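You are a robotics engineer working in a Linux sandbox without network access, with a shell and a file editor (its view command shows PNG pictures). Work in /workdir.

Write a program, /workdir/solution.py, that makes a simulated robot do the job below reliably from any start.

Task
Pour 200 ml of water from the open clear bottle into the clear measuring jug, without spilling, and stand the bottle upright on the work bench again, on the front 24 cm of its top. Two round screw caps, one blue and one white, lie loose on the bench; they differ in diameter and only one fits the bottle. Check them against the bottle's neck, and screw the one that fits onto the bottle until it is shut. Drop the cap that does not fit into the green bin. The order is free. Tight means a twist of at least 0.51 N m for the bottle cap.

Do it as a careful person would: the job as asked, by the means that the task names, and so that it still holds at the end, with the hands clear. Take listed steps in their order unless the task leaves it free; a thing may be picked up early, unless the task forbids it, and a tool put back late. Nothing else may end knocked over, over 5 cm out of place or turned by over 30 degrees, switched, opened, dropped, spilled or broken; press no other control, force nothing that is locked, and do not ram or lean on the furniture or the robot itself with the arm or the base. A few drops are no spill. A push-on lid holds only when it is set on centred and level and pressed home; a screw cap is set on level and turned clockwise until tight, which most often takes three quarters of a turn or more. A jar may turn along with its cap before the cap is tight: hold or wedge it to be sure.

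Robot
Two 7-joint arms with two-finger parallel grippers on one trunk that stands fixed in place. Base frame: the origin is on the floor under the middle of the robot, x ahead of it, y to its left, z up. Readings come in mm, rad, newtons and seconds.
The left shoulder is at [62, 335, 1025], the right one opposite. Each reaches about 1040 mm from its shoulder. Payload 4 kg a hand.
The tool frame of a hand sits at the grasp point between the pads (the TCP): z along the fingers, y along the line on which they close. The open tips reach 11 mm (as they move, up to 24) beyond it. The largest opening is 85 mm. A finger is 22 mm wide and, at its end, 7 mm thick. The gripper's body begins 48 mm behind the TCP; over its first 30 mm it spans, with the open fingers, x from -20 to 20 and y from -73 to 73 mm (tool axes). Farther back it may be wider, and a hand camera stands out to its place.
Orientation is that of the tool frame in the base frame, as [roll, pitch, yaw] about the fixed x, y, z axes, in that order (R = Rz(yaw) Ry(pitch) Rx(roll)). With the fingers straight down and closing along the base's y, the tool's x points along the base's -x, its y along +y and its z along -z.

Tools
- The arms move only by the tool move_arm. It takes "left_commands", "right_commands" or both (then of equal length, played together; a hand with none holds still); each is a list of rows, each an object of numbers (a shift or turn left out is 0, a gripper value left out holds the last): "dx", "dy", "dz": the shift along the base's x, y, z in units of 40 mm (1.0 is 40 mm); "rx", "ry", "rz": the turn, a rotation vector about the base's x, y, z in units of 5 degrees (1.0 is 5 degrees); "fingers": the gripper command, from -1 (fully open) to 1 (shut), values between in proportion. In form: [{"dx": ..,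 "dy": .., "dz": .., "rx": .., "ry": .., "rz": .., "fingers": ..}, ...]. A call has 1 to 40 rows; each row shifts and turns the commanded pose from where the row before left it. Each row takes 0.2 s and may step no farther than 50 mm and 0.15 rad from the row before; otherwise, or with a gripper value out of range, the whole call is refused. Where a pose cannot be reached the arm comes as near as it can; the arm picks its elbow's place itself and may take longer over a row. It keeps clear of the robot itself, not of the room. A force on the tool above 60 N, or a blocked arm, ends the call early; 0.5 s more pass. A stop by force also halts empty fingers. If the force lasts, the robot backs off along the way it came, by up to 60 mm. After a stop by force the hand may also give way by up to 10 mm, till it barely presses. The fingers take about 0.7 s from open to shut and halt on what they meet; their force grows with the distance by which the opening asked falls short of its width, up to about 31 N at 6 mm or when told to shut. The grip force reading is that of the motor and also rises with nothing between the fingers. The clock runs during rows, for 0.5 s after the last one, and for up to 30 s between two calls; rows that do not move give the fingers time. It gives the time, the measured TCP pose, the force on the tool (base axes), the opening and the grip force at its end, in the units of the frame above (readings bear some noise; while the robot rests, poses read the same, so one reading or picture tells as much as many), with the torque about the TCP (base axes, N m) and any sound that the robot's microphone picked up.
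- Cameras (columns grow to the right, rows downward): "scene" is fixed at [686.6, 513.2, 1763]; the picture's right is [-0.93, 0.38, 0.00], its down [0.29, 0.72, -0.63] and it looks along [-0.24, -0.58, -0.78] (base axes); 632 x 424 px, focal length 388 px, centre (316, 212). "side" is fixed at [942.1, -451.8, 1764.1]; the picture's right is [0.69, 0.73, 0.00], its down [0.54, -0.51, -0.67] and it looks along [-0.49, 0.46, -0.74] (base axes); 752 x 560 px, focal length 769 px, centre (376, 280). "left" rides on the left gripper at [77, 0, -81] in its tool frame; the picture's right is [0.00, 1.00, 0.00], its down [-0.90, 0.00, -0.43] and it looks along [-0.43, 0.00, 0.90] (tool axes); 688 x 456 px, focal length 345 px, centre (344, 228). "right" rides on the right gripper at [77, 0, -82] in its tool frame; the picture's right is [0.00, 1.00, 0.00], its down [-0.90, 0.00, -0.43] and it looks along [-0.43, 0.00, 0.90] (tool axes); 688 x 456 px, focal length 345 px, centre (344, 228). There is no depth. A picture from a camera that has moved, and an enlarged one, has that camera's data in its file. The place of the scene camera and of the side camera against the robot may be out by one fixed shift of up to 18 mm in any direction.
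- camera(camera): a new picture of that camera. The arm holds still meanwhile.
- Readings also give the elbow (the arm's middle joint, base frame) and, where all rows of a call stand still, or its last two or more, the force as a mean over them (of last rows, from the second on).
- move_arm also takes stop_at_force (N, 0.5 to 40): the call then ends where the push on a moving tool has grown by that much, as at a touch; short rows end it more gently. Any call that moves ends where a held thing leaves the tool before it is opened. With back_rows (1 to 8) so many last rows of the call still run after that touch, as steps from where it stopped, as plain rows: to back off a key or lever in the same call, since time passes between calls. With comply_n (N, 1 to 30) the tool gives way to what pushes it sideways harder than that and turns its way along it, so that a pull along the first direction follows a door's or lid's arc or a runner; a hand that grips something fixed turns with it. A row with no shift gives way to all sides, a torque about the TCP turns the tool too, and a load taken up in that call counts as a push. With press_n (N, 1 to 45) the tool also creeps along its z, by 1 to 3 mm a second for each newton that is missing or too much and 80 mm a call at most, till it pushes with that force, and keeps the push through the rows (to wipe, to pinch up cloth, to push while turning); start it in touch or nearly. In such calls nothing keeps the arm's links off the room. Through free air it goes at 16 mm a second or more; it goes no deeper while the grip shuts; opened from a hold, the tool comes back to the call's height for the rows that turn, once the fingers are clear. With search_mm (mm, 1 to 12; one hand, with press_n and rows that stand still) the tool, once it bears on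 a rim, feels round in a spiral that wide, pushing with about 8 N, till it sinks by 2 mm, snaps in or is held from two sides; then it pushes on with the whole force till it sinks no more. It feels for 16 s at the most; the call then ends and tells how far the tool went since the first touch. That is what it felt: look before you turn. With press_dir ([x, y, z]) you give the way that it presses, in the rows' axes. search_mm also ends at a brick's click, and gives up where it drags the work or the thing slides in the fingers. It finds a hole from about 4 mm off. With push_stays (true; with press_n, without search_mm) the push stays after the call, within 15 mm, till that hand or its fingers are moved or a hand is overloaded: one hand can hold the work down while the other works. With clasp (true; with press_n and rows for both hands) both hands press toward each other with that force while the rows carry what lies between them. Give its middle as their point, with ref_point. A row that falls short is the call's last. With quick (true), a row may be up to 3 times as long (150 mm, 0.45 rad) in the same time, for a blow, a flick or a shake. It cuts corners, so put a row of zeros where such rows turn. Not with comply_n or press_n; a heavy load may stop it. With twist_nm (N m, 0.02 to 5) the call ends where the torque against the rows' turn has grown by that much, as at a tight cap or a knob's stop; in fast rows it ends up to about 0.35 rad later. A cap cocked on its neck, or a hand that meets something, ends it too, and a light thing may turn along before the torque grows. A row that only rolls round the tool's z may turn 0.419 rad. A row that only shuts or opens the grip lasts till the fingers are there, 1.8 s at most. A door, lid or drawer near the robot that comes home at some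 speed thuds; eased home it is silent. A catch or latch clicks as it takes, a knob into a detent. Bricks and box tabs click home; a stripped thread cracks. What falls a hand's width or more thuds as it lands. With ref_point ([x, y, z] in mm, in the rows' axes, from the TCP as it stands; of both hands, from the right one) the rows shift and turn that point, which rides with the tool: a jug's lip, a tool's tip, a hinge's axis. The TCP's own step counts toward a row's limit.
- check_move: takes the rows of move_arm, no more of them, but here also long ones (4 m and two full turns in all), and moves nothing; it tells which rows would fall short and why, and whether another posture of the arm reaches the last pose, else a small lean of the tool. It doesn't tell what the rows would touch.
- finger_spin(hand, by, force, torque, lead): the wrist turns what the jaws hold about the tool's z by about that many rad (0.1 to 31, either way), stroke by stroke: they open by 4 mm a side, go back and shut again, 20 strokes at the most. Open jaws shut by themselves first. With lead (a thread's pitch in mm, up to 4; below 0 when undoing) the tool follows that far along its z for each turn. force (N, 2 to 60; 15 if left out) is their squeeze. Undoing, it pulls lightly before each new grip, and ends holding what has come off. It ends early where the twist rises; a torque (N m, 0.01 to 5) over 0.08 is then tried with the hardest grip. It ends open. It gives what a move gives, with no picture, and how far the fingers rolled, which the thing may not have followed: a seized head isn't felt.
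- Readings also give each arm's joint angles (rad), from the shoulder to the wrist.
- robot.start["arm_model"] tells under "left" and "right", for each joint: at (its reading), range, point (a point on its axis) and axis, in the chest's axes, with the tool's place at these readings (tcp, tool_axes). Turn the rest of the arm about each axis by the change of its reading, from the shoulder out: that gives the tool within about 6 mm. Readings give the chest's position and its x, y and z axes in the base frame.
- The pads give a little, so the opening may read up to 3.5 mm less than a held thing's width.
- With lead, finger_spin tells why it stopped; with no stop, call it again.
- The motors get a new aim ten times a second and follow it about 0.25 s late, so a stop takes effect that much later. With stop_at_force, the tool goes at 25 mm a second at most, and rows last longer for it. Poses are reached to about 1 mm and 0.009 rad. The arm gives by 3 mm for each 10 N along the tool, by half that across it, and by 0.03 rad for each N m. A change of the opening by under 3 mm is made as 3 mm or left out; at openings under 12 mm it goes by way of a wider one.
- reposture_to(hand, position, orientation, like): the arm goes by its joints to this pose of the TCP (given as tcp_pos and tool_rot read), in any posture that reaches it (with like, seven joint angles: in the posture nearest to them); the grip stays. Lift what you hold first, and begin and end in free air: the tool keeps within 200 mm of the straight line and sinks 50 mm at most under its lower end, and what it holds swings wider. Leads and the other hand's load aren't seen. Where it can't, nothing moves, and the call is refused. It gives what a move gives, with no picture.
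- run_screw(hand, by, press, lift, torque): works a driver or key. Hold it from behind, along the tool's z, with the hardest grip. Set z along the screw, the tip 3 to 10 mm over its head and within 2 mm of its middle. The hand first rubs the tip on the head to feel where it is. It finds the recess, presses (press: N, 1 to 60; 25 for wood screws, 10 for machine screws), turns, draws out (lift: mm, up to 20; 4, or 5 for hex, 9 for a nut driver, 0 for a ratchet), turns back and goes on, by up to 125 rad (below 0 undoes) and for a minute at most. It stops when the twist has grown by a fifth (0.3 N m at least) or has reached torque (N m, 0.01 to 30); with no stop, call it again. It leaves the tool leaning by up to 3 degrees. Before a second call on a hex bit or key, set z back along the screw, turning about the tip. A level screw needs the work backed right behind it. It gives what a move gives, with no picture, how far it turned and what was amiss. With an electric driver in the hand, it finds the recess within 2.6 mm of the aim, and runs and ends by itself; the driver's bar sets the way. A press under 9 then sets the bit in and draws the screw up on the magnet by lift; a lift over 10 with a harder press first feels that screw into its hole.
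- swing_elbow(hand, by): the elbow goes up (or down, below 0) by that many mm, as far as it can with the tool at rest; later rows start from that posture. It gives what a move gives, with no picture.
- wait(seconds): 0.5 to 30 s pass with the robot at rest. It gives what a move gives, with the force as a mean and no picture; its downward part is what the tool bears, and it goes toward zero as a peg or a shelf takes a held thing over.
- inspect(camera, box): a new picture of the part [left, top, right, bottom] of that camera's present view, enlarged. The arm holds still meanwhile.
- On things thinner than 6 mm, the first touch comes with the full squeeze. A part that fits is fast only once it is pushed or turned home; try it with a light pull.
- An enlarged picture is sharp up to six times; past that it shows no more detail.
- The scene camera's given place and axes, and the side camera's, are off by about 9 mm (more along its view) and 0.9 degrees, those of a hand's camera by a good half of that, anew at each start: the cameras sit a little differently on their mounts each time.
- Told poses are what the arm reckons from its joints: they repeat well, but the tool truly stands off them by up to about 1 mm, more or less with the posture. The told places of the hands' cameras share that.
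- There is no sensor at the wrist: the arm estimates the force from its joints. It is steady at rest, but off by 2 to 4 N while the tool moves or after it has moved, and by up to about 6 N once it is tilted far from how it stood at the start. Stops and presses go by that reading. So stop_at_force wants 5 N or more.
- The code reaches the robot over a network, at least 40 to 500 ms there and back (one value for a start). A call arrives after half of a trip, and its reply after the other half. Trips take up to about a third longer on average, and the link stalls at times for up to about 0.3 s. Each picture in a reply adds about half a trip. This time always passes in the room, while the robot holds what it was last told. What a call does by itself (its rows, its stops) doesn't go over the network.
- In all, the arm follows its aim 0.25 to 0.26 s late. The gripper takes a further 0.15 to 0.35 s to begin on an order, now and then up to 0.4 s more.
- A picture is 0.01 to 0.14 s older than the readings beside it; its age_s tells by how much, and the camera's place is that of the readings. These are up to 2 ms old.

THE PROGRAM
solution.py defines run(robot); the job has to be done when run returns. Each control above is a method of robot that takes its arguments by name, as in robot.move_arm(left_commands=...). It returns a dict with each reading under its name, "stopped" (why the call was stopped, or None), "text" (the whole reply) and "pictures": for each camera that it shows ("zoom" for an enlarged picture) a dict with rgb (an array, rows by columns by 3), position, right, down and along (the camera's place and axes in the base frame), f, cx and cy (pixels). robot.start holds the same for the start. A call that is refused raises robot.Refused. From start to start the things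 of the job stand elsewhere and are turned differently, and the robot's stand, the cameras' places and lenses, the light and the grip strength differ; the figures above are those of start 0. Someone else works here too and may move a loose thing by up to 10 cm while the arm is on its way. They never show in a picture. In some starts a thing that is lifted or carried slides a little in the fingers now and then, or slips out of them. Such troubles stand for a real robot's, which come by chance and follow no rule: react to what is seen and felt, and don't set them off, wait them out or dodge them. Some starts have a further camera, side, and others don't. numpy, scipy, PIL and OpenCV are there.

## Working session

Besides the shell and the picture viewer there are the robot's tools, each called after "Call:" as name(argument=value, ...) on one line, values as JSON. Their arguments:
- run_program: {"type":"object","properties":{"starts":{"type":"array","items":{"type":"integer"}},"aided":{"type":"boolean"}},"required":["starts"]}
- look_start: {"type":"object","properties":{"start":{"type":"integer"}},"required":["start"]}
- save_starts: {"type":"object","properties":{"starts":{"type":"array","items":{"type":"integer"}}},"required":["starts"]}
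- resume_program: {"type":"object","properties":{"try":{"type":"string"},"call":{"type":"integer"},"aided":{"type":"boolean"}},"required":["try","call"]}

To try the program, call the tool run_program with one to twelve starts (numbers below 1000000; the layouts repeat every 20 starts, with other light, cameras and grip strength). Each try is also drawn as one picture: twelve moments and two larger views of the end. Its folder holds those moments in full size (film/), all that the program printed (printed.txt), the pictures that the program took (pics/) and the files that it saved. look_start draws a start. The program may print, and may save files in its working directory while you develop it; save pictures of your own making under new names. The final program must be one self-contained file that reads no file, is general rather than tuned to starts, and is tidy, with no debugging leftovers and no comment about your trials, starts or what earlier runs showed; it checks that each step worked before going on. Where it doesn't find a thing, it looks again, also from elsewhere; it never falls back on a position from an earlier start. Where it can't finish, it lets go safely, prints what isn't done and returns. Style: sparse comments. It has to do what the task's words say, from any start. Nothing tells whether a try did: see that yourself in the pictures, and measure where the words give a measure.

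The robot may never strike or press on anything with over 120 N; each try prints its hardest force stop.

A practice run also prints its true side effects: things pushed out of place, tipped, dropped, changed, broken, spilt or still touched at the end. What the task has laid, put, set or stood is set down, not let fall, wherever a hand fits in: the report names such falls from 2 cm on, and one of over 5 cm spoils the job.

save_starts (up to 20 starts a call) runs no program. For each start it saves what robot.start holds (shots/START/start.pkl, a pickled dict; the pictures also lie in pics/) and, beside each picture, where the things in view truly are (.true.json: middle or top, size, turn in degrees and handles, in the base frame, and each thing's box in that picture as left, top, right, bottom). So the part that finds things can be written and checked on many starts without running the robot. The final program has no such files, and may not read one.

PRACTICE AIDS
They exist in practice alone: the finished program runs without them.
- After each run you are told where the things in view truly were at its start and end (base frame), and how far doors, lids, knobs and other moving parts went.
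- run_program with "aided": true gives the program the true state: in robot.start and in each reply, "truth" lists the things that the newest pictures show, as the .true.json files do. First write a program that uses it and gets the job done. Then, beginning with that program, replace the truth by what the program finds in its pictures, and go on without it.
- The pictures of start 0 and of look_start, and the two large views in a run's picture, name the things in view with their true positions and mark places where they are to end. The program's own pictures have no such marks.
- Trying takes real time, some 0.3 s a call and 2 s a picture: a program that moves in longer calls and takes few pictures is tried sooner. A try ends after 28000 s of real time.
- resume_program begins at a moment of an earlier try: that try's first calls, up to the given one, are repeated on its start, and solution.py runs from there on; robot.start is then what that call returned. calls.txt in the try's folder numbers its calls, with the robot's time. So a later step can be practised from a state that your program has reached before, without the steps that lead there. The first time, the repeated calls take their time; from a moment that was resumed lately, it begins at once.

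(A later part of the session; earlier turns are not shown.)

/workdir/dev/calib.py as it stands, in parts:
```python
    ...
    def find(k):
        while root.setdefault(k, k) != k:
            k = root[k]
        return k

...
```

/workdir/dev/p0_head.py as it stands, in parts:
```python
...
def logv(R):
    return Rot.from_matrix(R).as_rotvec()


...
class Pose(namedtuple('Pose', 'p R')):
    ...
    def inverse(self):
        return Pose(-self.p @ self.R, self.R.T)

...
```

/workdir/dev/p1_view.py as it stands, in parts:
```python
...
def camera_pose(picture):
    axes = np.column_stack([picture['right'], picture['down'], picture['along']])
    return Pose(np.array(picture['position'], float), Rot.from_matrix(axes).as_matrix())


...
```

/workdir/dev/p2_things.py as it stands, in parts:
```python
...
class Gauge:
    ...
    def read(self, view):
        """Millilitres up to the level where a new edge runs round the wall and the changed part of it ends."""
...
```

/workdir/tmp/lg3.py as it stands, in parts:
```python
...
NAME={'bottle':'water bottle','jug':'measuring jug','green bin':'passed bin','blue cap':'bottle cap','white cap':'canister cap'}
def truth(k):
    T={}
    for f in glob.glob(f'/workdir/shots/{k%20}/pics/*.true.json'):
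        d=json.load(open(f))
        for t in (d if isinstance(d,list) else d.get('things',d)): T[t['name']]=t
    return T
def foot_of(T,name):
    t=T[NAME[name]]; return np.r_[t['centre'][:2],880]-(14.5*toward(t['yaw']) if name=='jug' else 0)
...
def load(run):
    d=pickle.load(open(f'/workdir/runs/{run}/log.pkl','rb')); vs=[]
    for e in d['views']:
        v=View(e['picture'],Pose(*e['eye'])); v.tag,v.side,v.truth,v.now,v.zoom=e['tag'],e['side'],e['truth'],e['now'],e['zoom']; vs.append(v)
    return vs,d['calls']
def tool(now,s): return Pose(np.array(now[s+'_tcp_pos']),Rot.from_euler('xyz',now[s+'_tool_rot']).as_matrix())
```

View /workdir/start0/pics/000_side.png

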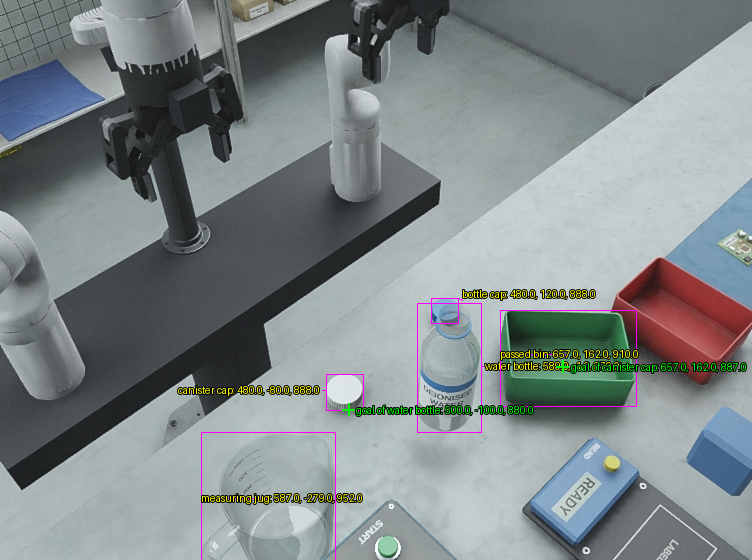

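```bash
cd /workdir; ls runs/008_start0 runs/008_start0/film; cat runs/008_start0/notes.txt | cut -c1-260; echo; cat runs/008_start3/notes.txt | cut -c1-220 | head -40
```

```text
runs/008_start0:
calls.txt
film
film.png
log.pkl
notes.txt
pics
printed.txt
solution.py

runs/008_start0/film:
00_0s.png
01_25s.png
02_62s.png
03_85s.png
04_122s.png
05_157s.png
06_191s.png
07_255s.png
08_339s.png
09_419s.png
10_520s.png
11_630s.png
36.3 #40 survey 879.94 376.0 bottle [-0.6 -0.7] jug [-0.4  0.2] green bin [-3.  -1.9] blue cap [-0.9 -0.9] white cap [-0.9 -0.6] 274 45.0 [20.6, 23.9]
67.7 #50 MISSED pour/face_jug/approach bottle 1.0 0.16422378 err [-0.6 -0.7] view 12
92.9 #70 looked again bottle True [588.1  -1.4 879.9] err [-0.9 -0.4]
146.7 #103 bottle in hand [ 3.2 -1.3 -0.7] 0.48271465 69.1
149.9 #106 bottle in hand [ 0.3 -2.4  0. ] 0.44645718 69.1
161.2 #114 gauge [ 585.8 -263.5  879.2] 0.55
174.6 #121 bottle in hand [ 2.8 -1.6 -0.5] 0.45972064 69.1
189.8 #125 stopped stand_bottle stopped in row 9 (left hand): the force on the tool changed by as much as was asked; the commanded pose now lies on the row's line, as far along as the tool got
189.8 #125 touch [487.3 299.1 880.1]
234.6 #154 cap in hand [-1.1  0.  -1.6] 0.84 [-1.3  0.2 13.8] [0.7 1.1 0. ] 40.8
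238.8 #157 cap in hand [-1.2  0.1 -1.2] 0.8 [-1.6  0.2 13.9] [0.9 0.8 0. ] 40.8
280.1 #178 holder 70.0
282.9 #182 neck [485.5 296.1 879.9] 0.69548863
284.2 #184 cap in hand [-0.9  1.  -0.6] 0.83 [-1.7  1.1 13.9] [-1.4  2.2  0. ] 40.8
288.6 #186 stopped shut_bottle stopped in row 8 (left hand): the force on the tool changed by as much as was asked; the commanded pose now lies on the row's line, as far along as the tool got
288.6 #186 touch True [  0.8  -0.1 188.4]
307.2 #189 search time_s: 307.2
left_tcp_pos: [480.6, 298.2, 1094.6]
left_tool_rot: [3.112, -0.005, 0.698]
left_ft_force: [5.5, -2.9, 8.1]
left_mean force: [0.0, 0.53, 7.91]
left_ft_torque: [-0.19, -0.24, 0.14]
left_grip_width: 40.8
left_finger_force: 30.6
left_joint angles: [0.881, 0.398, 1.241, 1.449, -0.403, 1.541 [ -3.8   1.1 188.8]
339.0 #192 stopped shut_bottle the twist at the wrist rose to the torque asked for
339.0 #192 spin the twist at the wrist rose to the torque asked for 4.43 4 [ -0.6  -0.6 187.8] [-0.1 -0.   0.1]
351.8 #193 stopped shut_bottle the twist at the wrist rose to the torque asked for
351.8 #193 spin the twist at the wrist rose to the torque asked for 0.04 2 [ -1.2  -0.8 188.3] [0.1 0.2 0. ]
393.6 #226 cap in hand [-2.  -1.4 -2.5] 0.85 [-1.9 -1.4 13. ] [0.3 1.6 0. ] 47.2
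397.9 #229 cap in hand [-2.  -1.2 -2.5] 0.86 [-2.  -1.2 13. ] [0.3 1.4 0. ] 47.2
411.6 #239 MISSED bin_spare_cap/approach green bin 0.9 0.31 err [-1.5 -1.9] view 54
458.8 #275 looked again green bin True [656.2 161.  879.9] err [-0.8 -1. ]
473.5 #285 MISSED bin_spare_cap/approach green bin 0.9 0.31 err [-2.5 -1.8] view 64
518.9 #321 looked again green bin True [656.5 161.3 879.9] err [-0.5 -0.7]
533.1 #331 MISSED bin_spare_cap/approach green bin 0.92 0.3 err [-2.  -2.2] view 74
579.0 #367 looked again green bin True [656.2 160.7 879.9] err [-0.8 -1.3]
593.1 #377 MISSED bin_spare_cap/approach green bin 0.9 0.3 err [-2.5 -2.4] view 84
630.2 #405 CRASH Traceback (most recent call last):
  File "solution.py", line 1143, in run
    _run(robot)
    ~~~~^^^^^^^
  File "solution.py", line 1088, in run
    job.bin_spare_cap()
    ~~~~~~~~~~~~~~~~~^^
  File "solution.py", line 1073, in bin_spare_cap
    self.approach(arm, box, options)
    ~~~~~~~~~~~~~^^^^^^^^^^^^^^^^^^^
  File "solution.py", line 827, in approach
    if not self.look_again(missed) and missed is thing:
           ~~~~~~~~~~~~~~~^^^^^^^^
  File "solution.py", line 1131, in again
    r = _again(self, thing, *a, **k); DBG('looked again', thing.name, r, thing.foot, 'err', err(thing)); return r
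  File "solution.py", line 782, in look_again
    or thing.search(self.views_of_bench(scout, 0), self.bench.places()))
                    ~~~~~~~~~~~~~~~~~~~^^^^^^^^^^
  File "solution.py", line 739, in views_of_bench
    for view in self.views_round(arm, self.bench.middle + [shift - 60, y * arm.mirror, 0], (-60, 60))]
                ~~~~~~~~~~~~~~~~^^^^^^^^^^^^^^^^^^^^^^^^^^^^^^^^^^^^^^^^^^^^^^^^^^^^^^^^^^^^^^^^^^^^^
  File "solution.py", line 733, in views_round
    arm.follow(path)
    ~~~~~~~~~~^^^^^^
  File "solution.py", line 676, in follow
    raise Trouble(f'the {self.side} hand did not get there: {stopped or "out of reach"}')
<run_path>.Trouble: the left hand did not get there: out of reach

630.2 #405 real 1342 {'wait': 179, 'move_arm': 756, 'inspect': 3, 'camera': 160, 'finger_spin': 101, 'reposture_to': 53, 'check_move': 61}

35.6 #40 survey 880.45 376.0 bottle [-1.   0.4] jug [-0.   1.8] green bin [-0.  1.] blue cap [-0.9  0.4] white cap [-0.4  1.4] 64 27.18 [20.6, 23.7]
102.8 #73 bottle in hand [ 3.7  1.7 -1.6] 0.41520834 71.3
106.0 #76 bottle in hand [11.5  3.4 -4. ] 0.4144543 71.3
117.4 #84 gauge [ 534.6 -256.2  880.1] 0.48
129.9 #91 bottle in hand [ 9.7  1.1 -3. ] 0.45314002 71.3
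144.0 #95 stopped stand_bottle stopped in row 9 (left hand): the force on the tool changed by as much as was asked; the commanded pose now lies on the row's line, as far along as the tool got
144.0 #95 touch [486.7 299.9 880.4]
188.7 #124 cap in hand [-0.9 -0.2 -1.4] 0.87 [-1.3 -0.2 13.7] [0.8 1.2 0. ] 40.7
192.9 #127 cap in hand [-1.1 -0.3 -1.6] 0.8 [-1.  -0.4 14.4] [0.9 0.3 0. ] 40.7
227.0 #146 MISSED shut_bottle/approach bottle 0.0 0.0 err [-2.2 -0.2] view 32
273.7 #183 looked again bottle True [485.6 297.  880.4] err [-2.4  0. ]
291.5 #196 MISSED shut_bottle/approach bottle 0.0 0.0 err [-2.4 -0.1] view 43
328.2 #225 stopped shut_bottle/approach/again/look_again/views_of_bench/views_round stopped in row 8 (left hand): the held thing left the tool; the commanded pose is now the measured one
328.2 #225 CRASH Traceback (most recent call last):
  File "solution.py", line 1143, in run
    _run(robot)
    ~~~~^^^^^^^
  File "solution.py", line 1087, in run
    job.shut_bottle()
    ~~~~~~~~~~~~~~~^^
  File "solution.py", line 1025, in shut_bottle
    self.approach(right, bottle, lambda: self.grasps_of_bottle(70, 85, 15, bottle.foot), bottle)
    ~~~~~~~~~~~~~^^^^^^^^^^^^^^^^^^^^^^^^^^^^^^^^^^^^^^^^^^^^^^^^^^^^^^^^^^^^^^^^^^^^^^^^^^^^^^^
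  File "solution.py", line 827, in approach
    if not self.look_again(missed) and missed is thing:
           ~~~~~~~~~~~~~~~^^^^^^^^
  File "solution.py", line 1131, in again
    r = _again(self, thing, *a, **k); DBG('looked again', thing.name, r, thing.foot, 'err', err(thing)); return r
  File "solution.py", line 782, in look_again
    or thing.search(self.views_of_bench(scout, 0), self.bench.places()))
                    ~~~~~~~~~~~~~~~~~~~^^^^^^^^^^
  File "solution.py", line 739, in views_of_bench
    for view in self.views_round(arm, self.bench.middle + [shift - 60, y * arm.mirror, 0], (-60, 60))]
                ~~~~~~~~~~~~~~~~^^^^^^^^^^^^^^^^^^^^^^^^^^^^^^^^^^^^^^^^^^^^^^^^^^^^^^^^^^^^^^^^^^^^^
  File "solution.py", line 733, in views_round
    arm.follow(path)
    ~~~~~~~~~~^^^^^^
  File "solution.py", line 676, in follow
    raise Trouble(f'the {self.side} hand did not get there: {stopped or "out of reach"}')
<run_path>.Trouble: the left hand did not get there: stopped in row 8 (left hand): the held thing left the tool; the commanded pose is now the measured one
```

View /workdir/runs/008_start0/film.png

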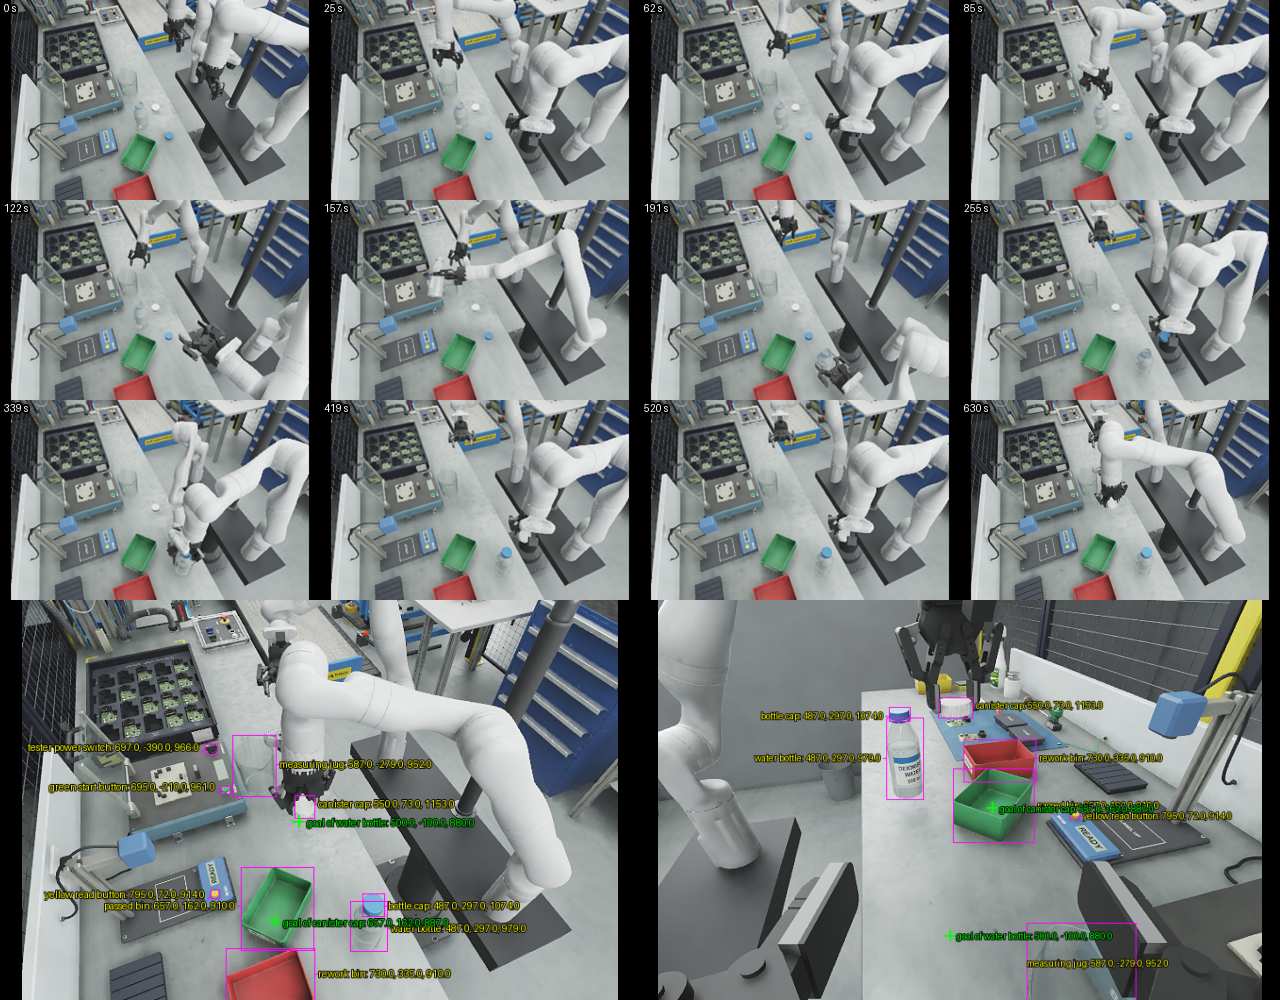

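```bash
cd /workdir; cat > tmp/lay.py <<'E'
exec(open('tmp/lg3.py').read())
for k in range(20):
    T=truth(k)
    print(k,' '.join(f"{n[:5]} {foot_of(T,n)[:2].round().astype(int)}" for n in NAME if NAME[n] in T), 'jugyaw',round(T['measuring jug']['yaw']) if 'measuring jug' in T else None,'binyaw',round(T['passed bin']['yaw']), [ (n,np.round(t['centre']).astype(int).tolist()) for n,t in T.items() if n not in NAME.values()][:3])
E
python3 tmp/lay.py; cat tmp/mont.py
```

```text
import sys
from PIL import Image, ImageDraw
def mont(files,out,cols=3,w=None,crop=None,labels=None):
    ims=[Image.open(f).convert('RGB') if isinstance(f,str) else f for f in files]
    if crop: ims=[i.crop(crop) for i in ims]
    if w: ims=[i.resize((w,int(i.height*w/i.width)),Image.LANCZOS) for i in ims]
    W=max(i.width for i in ims);H=max(i.height for i in ims)
    rows=(len(ims)+cols-1)//cols
    M=Image.new('RGB',(W*cols,H*rows))
    d=ImageDraw.Draw(M)
    for k,i in enumerate(ims):
        M.paste(i,((k%cols)*W,(k//cols)*H))
        t=labels[k] if labels else (files[k][-30:] if isinstance(files[k],str) else str(k))
        d.text(((k%cols)*W+3,(k//cols)*H+3),t,fill=(255,0,0))
    M.save(out)
if __name__=='__main__':
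    mont(sys.argv[4:],sys.argv[1],int(sys.argv[2]),int(sys.argv[3]) or None)Traceback (most recent call last):
  File "/workdir/tmp/lay.py", line 4, in <module>
    print(k,' '.join(f"{n[:5]} {foot_of(T,n)[:2].round().astype(int)}" for n in NAME if NAME[n] in T), 'jugyaw',round(T['measuring jug']['yaw']) if 'measuring jug' in T else None,'binyaw',round(T['passed bin']['yaw']), [ (n,np.round(t['centre']).astype(int).tolist()) for n,t in T.items() if n not in NAME.values()][:3])
                                                                                                                                                                                                                                         ~^^^^^^^^^^
KeyError: 'centre'
```

```bash
cd /workdir; cat > tmp/lay.py <<'E'
exec(open('tmp/lg3.py').read())
for k in range(20):
    T=truth(k)
    print(k,' '.join(f"{n[:5]} {foot_of(T,n)[:2].round().astype(int)}" for n in NAME if NAME[n] in T), 'jugyaw',round(T['measuring jug']['yaw']) if 'measuring jug' in T else None,'binyaw',round(T['passed bin']['yaw']), 'red',np.round(T['rework bin']['centre'][:2]) if 'rework bin' in T else None)
print({n:t for n,t in truth(0).items()})
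E
python3 tmp/lay.py
```

```text
0 bottl [589  -1] jug [ 586 -265] green [657 162] blue  [480 120] white [480 -80] jugyaw -86 binyaw 44 red None
1 bottl [642 -76] jug [ 628 -327] green [780 150] blue  [530  70] white [ 530 -130] jugyaw 165 binyaw 180 red None
2 bottl [585  54] jug [ 544 -216] green [730 200] blue  [480 120] white [480 -80] jugyaw 11 binyaw 180 red None
3 bottl [492  12] jug [ 533 -256] green [680 139] blue  [480 120] white [480 -80] jugyaw 63 binyaw -153 red None
4 bottl [569 -88] jug [ 577 -288] green [693 186] blue  [480 120] white [480 -80] jugyaw -74 binyaw 176 red None
5 bottl [600  -8] jug [ 588 -242] green [731 215] blue  [480 170] white [480 -30] jugyaw 88 binyaw -150 red None
6 bottl [584 -74] jug [ 560 -277] green [703 172] blue  [480 120] white [480 -80] jugyaw 95 binyaw 35 red None
7 bottl [603  61] jug [ 560 -200] green [730 200] blue  [480 120] white [480 -80] jugyaw 180 binyaw 180 red None
8 bottl [557 -32] jug [ 573 -312] green [691 106] blue  [480  70] white [ 480 -130] jugyaw 61 binyaw 79 red None
9 bottl [621 -65] jug [ 592 -279] green [684 149] blue  [530 120] white [530 -80] jugyaw 171 binyaw -86 red None
10 bottl [ 524 -120] jug [ 524 -291] green [649 117] blue  [430  70] white [ 430 -130] jugyaw -149 binyaw -147 red None
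11 bottl [564 -97] jug [ 572 -404] green [730 150] blue  [480  70] white [ 480 -130] jugyaw 131 binyaw 180 red None
12 bottl [597   1] jug [ 572 -239] green [646 215] blue  [480 170] white [480 -30] jugyaw 133 binyaw -101 red None
13 bottl [536  73] jug [ 505 -197] green [680 250] blue  [430 170] white [430 -30] jugyaw 25 binyaw 180 red None
14 bottl [584 -20] jug [ 567 -336] green [667 168] blue  [480 120] white [480 -80] jugyaw 123 binyaw 47 red None
15 bottl [571 -32] jug [ 584 -239] green [654 204] blue  [480 170] white [480 -30] jugyaw 119 binyaw -159 red None
16 bottl [566 -26] jug [ 580 -291] green [786 170] blue  [480 120] white [480 -80] jugyaw -159 binyaw 177 red None
17 bottl [546 -45] jug [ 548 -338] green [633 107] blue  [480  70] white [ 480 -130] jugyaw -13 binyaw 21 red None
18 bottl [561  -7] jug [ 543 -261] green [674 174] blue  [480 170] white [480 -30] jugyaw -10 binyaw 32 red None
19 bottl [577 -38] jug [ 561 -282] green [670 182] blue  [480 120] white [480 -80] jugyaw 35 binyaw -92 red None
{'water bottle': {'name': 'water bottle', 'centre': [589.0, -1.0, 979.0], 'size': [72.0, 72.0, 198.0], 'yaw': 41.0, 'tilt': 0, 'foot_top_z': [880.0, 1078.0], 'box': [180, 276, 263, 420]}, 'measuring jug': {'name': 'measuring jug', 'centre': [587.0, -279.0, 952.0], 'size': [173.0, 120.0, 145.0], 'yaw': -86.0, 'tilt': 0, 'foot_top_z': [880.0, 1025.0], 'handles': [[593.0, -359.0, 960.0]], 'box': [0, 268, 102, 405]}, 'bench front edge': {'name': 'bench front edge', 'top': [500.0, -100.0, 880.0], 'size': [230.0, 2000.0], 'yaw': 180.0}, 'canister cap': {'name': 'canister cap', 'centre': [480.0, -80.0, 888.0], 'size': [48.0, 48.0, 16.0], 'yaw': 180.0, 'tilt': 0, 'foot_top_z': [880.0, 896.0], 'box': [151, 217, 191, 252]}, 'passed bin': {'name': 'passed bin', 'centre': [657.0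, 162.0, 910.0], 'size': [160.0, 115.0, 60.0], 'yaw': 44.0, 'tilt': 0, 'foot_top_z': [880.0, 940.0], 'box': [282, 280, 407, 397]}, 'bottle cap': {'name': 'bottle cap', 'centre': [480.0, 120.0, 888.0], 'size': [42.0, 42.0, 16.0], 'yaw': 180.0, 'tilt': 0, 'foot_top_z': [880.0, 896.0], 'box': [299, 217, 330, 248]}}
```

```bash
cd /workdir; cat > tmp/q.py <<'E'
exec(open('tmp/lg3.py').read())
vs,calls=load('008_start0')
c=calls[-1]; print(c[0],c[1],c[2],len(c[3]['left_commands'])); print(c[4]['text'][:1500]); print([k for k in c[4]])
for c in calls:
    if c[0]=='finger_spin': print(c[4]['text'][-700:])
E
python3 tmp/q.py; cat runs/008_start0/printed.txt | tail -30
```

```text
move_arm left bin_spare_cap/approach/again/look_again/views_of_bench/views_round 13
time_s: 630.2
left_tcp_pos: [549.4, 74.0, 1170.1]
left_tool_rot: [-3.14, -0.085, -1.443]
left_ft_force: [-0.2, -1.1, -0.3]
left_ft_torque: [0.4, -0.09, 0.21]
left_grip_width: 47.2
left_finger_force: 29.7
left_joint angles: [0.478, 0.613, 0.115, 0.602, -0.145, 1.883, 1.011]
left_elbow: [278.0, 223.0, 1369.0]
right_tcp_pos: [469.7, -269.8, 1199.5]
right_tool_rot: [3.129, -1.393, 1.325]
right_ft_force: [-0.1, 0.5, 1.6]
right_ft_torque: [-0.54, 0.54, 0.25]
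right_grip_width: 85.2
right_finger_force: 0.1
right_joint angles: [-0.572, 0.339, 0.058, 1.792, 1.909, -1.789, -0.935]
right_elbow: [174.8, -410.0, 1422.1]
left joints allow a turn about the tool's z of: [2.094, -4.189]
chest position: [-0.1, -0.0, 1024.7]
chest axes: [[1.0, 0.0, 0.0], [0.0, 1.0, 0.0], [0.0, 0.0, 1.0]]
['stopped', 'text', 'time_s', 'left_tcp_pos', 'left_tool_rot', 'left_ft_force', 'left_ft_torque', 'left_grip_width', 'left_finger_force', 'left_joint angles', 'left_elbow', 'right_tcp_pos', 'right_tool_rot', 'right_ft_force', 'right_ft_torque', 'right_grip_width', 'right_finger_force', 'right_joint angles', 'right_elbow', "left joints allow a turn about the tool's z of", 'chest position', 'chest axes', 'truth']
7, -0.04, 0.14]
left_grip_width: 61.2
left_finger_force: 0.1
left_joint angles: [0.564, 0.298, 0.703, 1.41, -0.209, 1.501, -0.072]
left_elbow: [172.0, 268.2, 1426.0]
right_tcp_pos: [486.7, 297.1, 965.0]
right_tool_rot: [-3.138, -1.304, 1.222]
right_ft_force: [3.8, 3.1, 0.6]
right_mean force: [2.54, 3.44, 0.75]
right_ft_torque: [-0.56, 0.68, 0.53]
right_grip_width: 69.1
right_finger_force: 27.5
right_joint angles: [0.686, 0.833, -0.195, 1.754, 0.531, -0.737, -0.15]
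right_elbow: [304.0, -137.0, 1309.0]
chest position: [-0.1, -0.0, 1024.7]
chest axes: [[1.0, 0.0, 0.0], [0.0, 1.0, 0.0], [0.0, 0.0, 1.0]]
fingers rolled: 4.433
strokes: 4
stopped: the twist at the wrist rose to the torque asked for
05, 0.19, 0.03]
left_grip_width: 61.9
left_finger_force: 0.0
left_joint angles: [0.539, 0.298, 0.668, 1.403, -0.197, 1.506, 0.014]
left_elbow: [173.0, 269.9, 1426.1]
right_tcp_pos: [486.5, 297.2, 964.9]
right_tool_rot: [-3.131, -1.304, 1.215]
right_ft_force: [1.3, 1.7, 1.0]
right_mean force: [1.51, 1.74, 0.96]
right_ft_torque: [-0.58, 0.69, 0.05]
right_grip_width: 68.8
right_finger_force: 27.3
right_joint angles: [0.686, 0.834, -0.197, 1.754, 0.531, -0.738, -0.15]
right_elbow: [304.2, -137.0, 1308.1]
chest position: [-0.1, -0.0, 1024.7]
chest axes: [[1.0, 0.0, 0.0], [0.0, 1.0, 0.0], [0.0, 0.0, 1.0]]
fingers rolled: 0.035
strokes: 2
stopped: the twist at the wrist rose to the torque asked for
The neck is 36 mm wide with a 42 mm collar: the blue cap (41 mm) fits, the white cap (48 mm) does not.
Poured 200 ml.
         ~~~~~~~~~~~~~~~^^^^^^^^
  File "solution.py", line 1131, in again
    r = _again(self, thing, *a, **k); DBG('looked again', thing.name, r, thing.foot, 'err', err(thing)); return r
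  File "solution.py", line 782, in look_again
    or thing.search(self.views_of_bench(scout, 0), self.bench.places()))
                    ~~~~~~~~~~~~~~~~~~~^^^^^^^^^^
  File "solution.py", line 739, in views_of_bench
    for view in self.views_round(arm, self.bench.middle + [shift - 60, y * arm.mirror, 0], (-60, 60))]
                ~~~~~~~~~~~~~~~~^^^^^^^^^^^^^^^^^^^^^^^^^^^^^^^^^^^^^^^^^^^^^^^^^^^^^^^^^^^^^^^^^^^^^
  File "solution.py", line 733, in views_round
    arm.follow(path)
    ~~~~~~~~~~^^^^^^
  File "solution.py", line 676, in follow
    raise Trouble(f'the {self.side} hand did not get there: {stopped or "out of reach"}')
<run_path>.Trouble: the left hand did not get there: out of reach
```

```bash
cd /workdir; cat > solution.py <<'E'
def run(robot):
    def go(rows):
        r = robot.move_arm(left_commands=rows)
        print(r['stopped'], r['left_tcp_pos'], r['left_tool_rot'], r['text'][r['text'].find('chest axes'):][70:400])
    go([{'dx': 1.0}] * 18)
    go([{}] * 2)
    go([{'dx': -1.0}] * 3)
    go([{'dx': -1.0}] * 15)
    go([{'dy': -1.0}] * 7)
    go([{}] * 2)
    go([{'dy': 1.0}] * 7)
E
```

```text
(no output)
```

Call:
run_program(starts=[0], aided=true)

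```text
start 0: the program ran to its end; ended at 14 s after 7 calls; force stops 0; side effects: none; picture: runs/009_start0/film.png
truly, at the start (base frame, mm): water bottle middle [589.0, -1.0, 979.0], turned 41.0 degrees; measuring jug middle [587.0, -279.0, 952.0], turned -86.0 degrees; bench front edge top [500.0, -100.0, 880.0], turned 180.0 degrees; canister cap middle [480.0, -80.0, 888.0], turned 180.0 degrees; passed bin middle [657.0, 162.0, 910.0], turned 44.0 degrees; bottle cap middle [480.0, 120.0, 888.0], turned 180.0 degrees
truly, at the end (base frame, mm): water bottle middle [589.0, -1.0, 979.0], turned 41.0 degrees; measuring jug middle [587.0, -279.0, 952.0], turned -86.0 degrees; bench front edge top [500.0, -100.0, 880.0], turned 180.0 degrees; canister cap middle [480.0, -80.0, 888.0], turned 180.0 degrees; passed bin middle [657.0, 162.0, 910.0], turned 44.0 degrees
truly, parts that move: yellow read button slides from 0 (shut) to 4 (open) mm: -0 at the start, -0 to -0 on the way, -0 at the end
None [498.7, 150.2, 1234.5] [-3.14, 0.002, 3.14] 
None [498.4, 150.4, 1234.9] [-3.138, 0.003, 3.14] 
None [377.6, 150.1, 1234.0] [-3.14, 0.007, 3.14] 
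None [-222.0, 150.9, 1233.7] [-3.142, 0.009, 3.14] 
None [-220.8, -59.1, 1232.5] [-3.135, -0.003, 3.14] 
None [-220.9, -58.7, 1232.8] [-3.135, -0.003, 3.14] 
None [-221.2, 220.8, 1232.2] [-3.133, -0.003, 3.14]
```

```bash
cd /workdir; cat > tmp/q.py <<'E'
exec(open('tmp/lg3.py').read())
vs,calls=load('008_start0')
for i,v in enumerate(vs[:34]):
    m=tool(v.now,v.side).inverse@camera_pose(v.picture)
    print(i,v.tag[-30:],v.side,v.zoom,m.p,np.degrees(logv(m.R)),round(v.f),v.centre)
print([k for k in calls[0][4]])
print([k for c in calls if c[0]=='inspect' for k in c[4]])
E
python3 tmp/q.py
```

```text
Traceback (most recent call last):
  File "/workdir/tmp/q.py", line 4, in <module>
    m=tool(v.now,v.side).inverse@camera_pose(v.picture)
      ~~~~^^^^^^^^^^^^^^
  File "<string>", line 32, in tool
KeyError: 'left_tcp_pos'
```

```bash
cd /workdir; sed -i 's/enumerate(vs\[:34\]):/list(enumerate(vs))[1:34]:/' tmp/q.py; python3 tmp/q.py
```

```text
1 survey/survey/views_round left False [ 77.3    0.37 -80.85] [-19.88 -20.03  88.4 ] 345 [343.5 227.5]
2 survey/survey/views_round left False [ 77.07   0.5  -81.  ] [-19.94 -19.95  88.37] 345 [343.5 227.5]
3 survey/survey/views_round left False [ 76.09  -0.13 -80.85] [-20.05 -19.99  88.4 ] 345 [343.5 227.5]
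4 survey/survey/views_round left False [ 76.54  -0.64 -80.85] [-20.07 -20.03  88.36] 345 [343.5 227.5]
5 survey/survey right False [ 77.2  -0.1 -80.8] [-19.99 -20.06  88.38] 345 [343.5 227.5]
6 survey/survey/views_round right False [ 77.34  -0.02 -80.45] [-20.05 -20.15  88.35] 345 [343.5 227.5]
7 survey/survey/views_round right False [ 76.97  -0.19 -80.68] [-20.04 -20.01  88.38] 345 [343.5 227.5]
8 survey/survey/views_round right False [ 76.43   0.13 -80.91] [-20.06 -19.91  88.41] 345 [343.5 227.5]
9 survey/survey/views_round right False [ 76.76   0.04 -80.73] [-19.98 -19.95  88.4 ] 345 [343.5 227.5]
10 pour/face_jug/approach right False [ 77.27  -0.05 -80.83] [-19.98 -19.97  88.3 ] 345 [343.5 227.5]
11 pour/face_jug/approach right False [ 77.47   0.18 -80.9 ] [-19.97 -19.95  88.3 ] 345 [343.5 227.5]
12 pour/face_jug/approach right False [ 77.45   0.22 -80.43] [-19.96 -19.95  88.3 ] 345 [343.5 227.5]
13 h/again/look_again/views_round right False [ 77.16  -0.08 -80.49] [-20.07 -20.02  88.39] 345 [343.5 227.5]
14 h/again/look_again/views_round right False [ 76.45  -0.29 -81.  ] [-20.03 -19.98  88.38] 345 [343.5 227.5]
15 h/again/look_again/views_round right False [ 76.48   0.3  -80.59] [-20.02 -19.94  88.35] 345 [343.5 227.5]
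16 pour/face_jug/approach right False [ 77.96   0.26 -81.09] [-19.98 -19.98  88.32] 345 [343.5 227.5]
17 pour/face_jug/approach right False [ 77.62   0.15 -80.74] [-19.98 -19.98  88.3 ] 345 [343.5 227.5]
18 pour/face_jug/approach right False [ 77.55  -0.14 -80.65] [-19.97 -19.95  88.33] 345 [343.5 227.5]
19 pour/take_bottle/approach left False [ 76.49   0.88 -81.39] [-19.94 -19.99  88.38] 345 [343.5 227.5]
20 pour/take_bottle/approach left False [ 76.29   0.65 -81.32] [-19.89 -20.03  88.37] 345 [343.5 227.5]
21 pour/take_bottle/approach left False [ 76.38   0.6  -81.38] [-19.98 -19.95  88.39] 345 [343.5 227.5]
22 pour/take_bottle/approach left False [ 76.39   0.43 -81.7 ] [-19.97 -19.86  88.41] 345 [343.5 227.5]
23 pour/take_bottle/check_bottle left False [ 76.31   0.59 -81.6 ] [-19.95 -19.93  88.38] 345 [343.5 227.5]
24 pour/take_bottle/check_bottle left False [ 76.1    0.68 -81.6 ] [-19.97 -19.93  88.39] 345 [343.5 227.5]
25 pour right False [ 77.26   0.2  -80.78] [-19.97 -19.97  88.32] 345 [343.5 227.5]
26 pour right True [ 77.25   0.34 -80.77] [-19.97 -19.97  88.32] 1356 [329.7 172.5]
27 stand_bottle/check_bottle left False [ 76.34   0.54 -81.89] [-19.97 -19.91  88.34] 345 [343.5 227.5]
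28 stand_bottle left False [ 76.48   0.6  -81.23] [-19.91 -19.98  88.39] 345 [343.5 227.5]
29 shut_bottle/take_cap/approach left False [ 76.12   0.54 -80.9 ] [-19.97 -19.92  88.48] 345 [343.5 227.5]
30 shut_bottle/take_cap/approach left False [ 76.39   0.63 -80.9 ] [-19.98 -19.92  88.46] 345 [343.5 227.5]
31 shut_bottle/take_cap/approach left False [ 76.47   0.36 -81.2 ] [-19.98 -19.89  88.47] 345 [343.5 227.5]
32 shut_bottle/take_cap/approach left False [ 76.61   0.4  -81.  ] [-19.99 -19.93  88.45] 345 [343.5 227.5]
33 shut_bottle/take_cap/check_cap left False [ 76.66   0.44 -80.88] [-19.95 -19.93  88.44] 345 [343.5 227.5]
['stopped', 'text', 'taken', 'truth']
['stopped', 'text', '3.93 times; it has an f, cx and cy of its own', 'truth']
```

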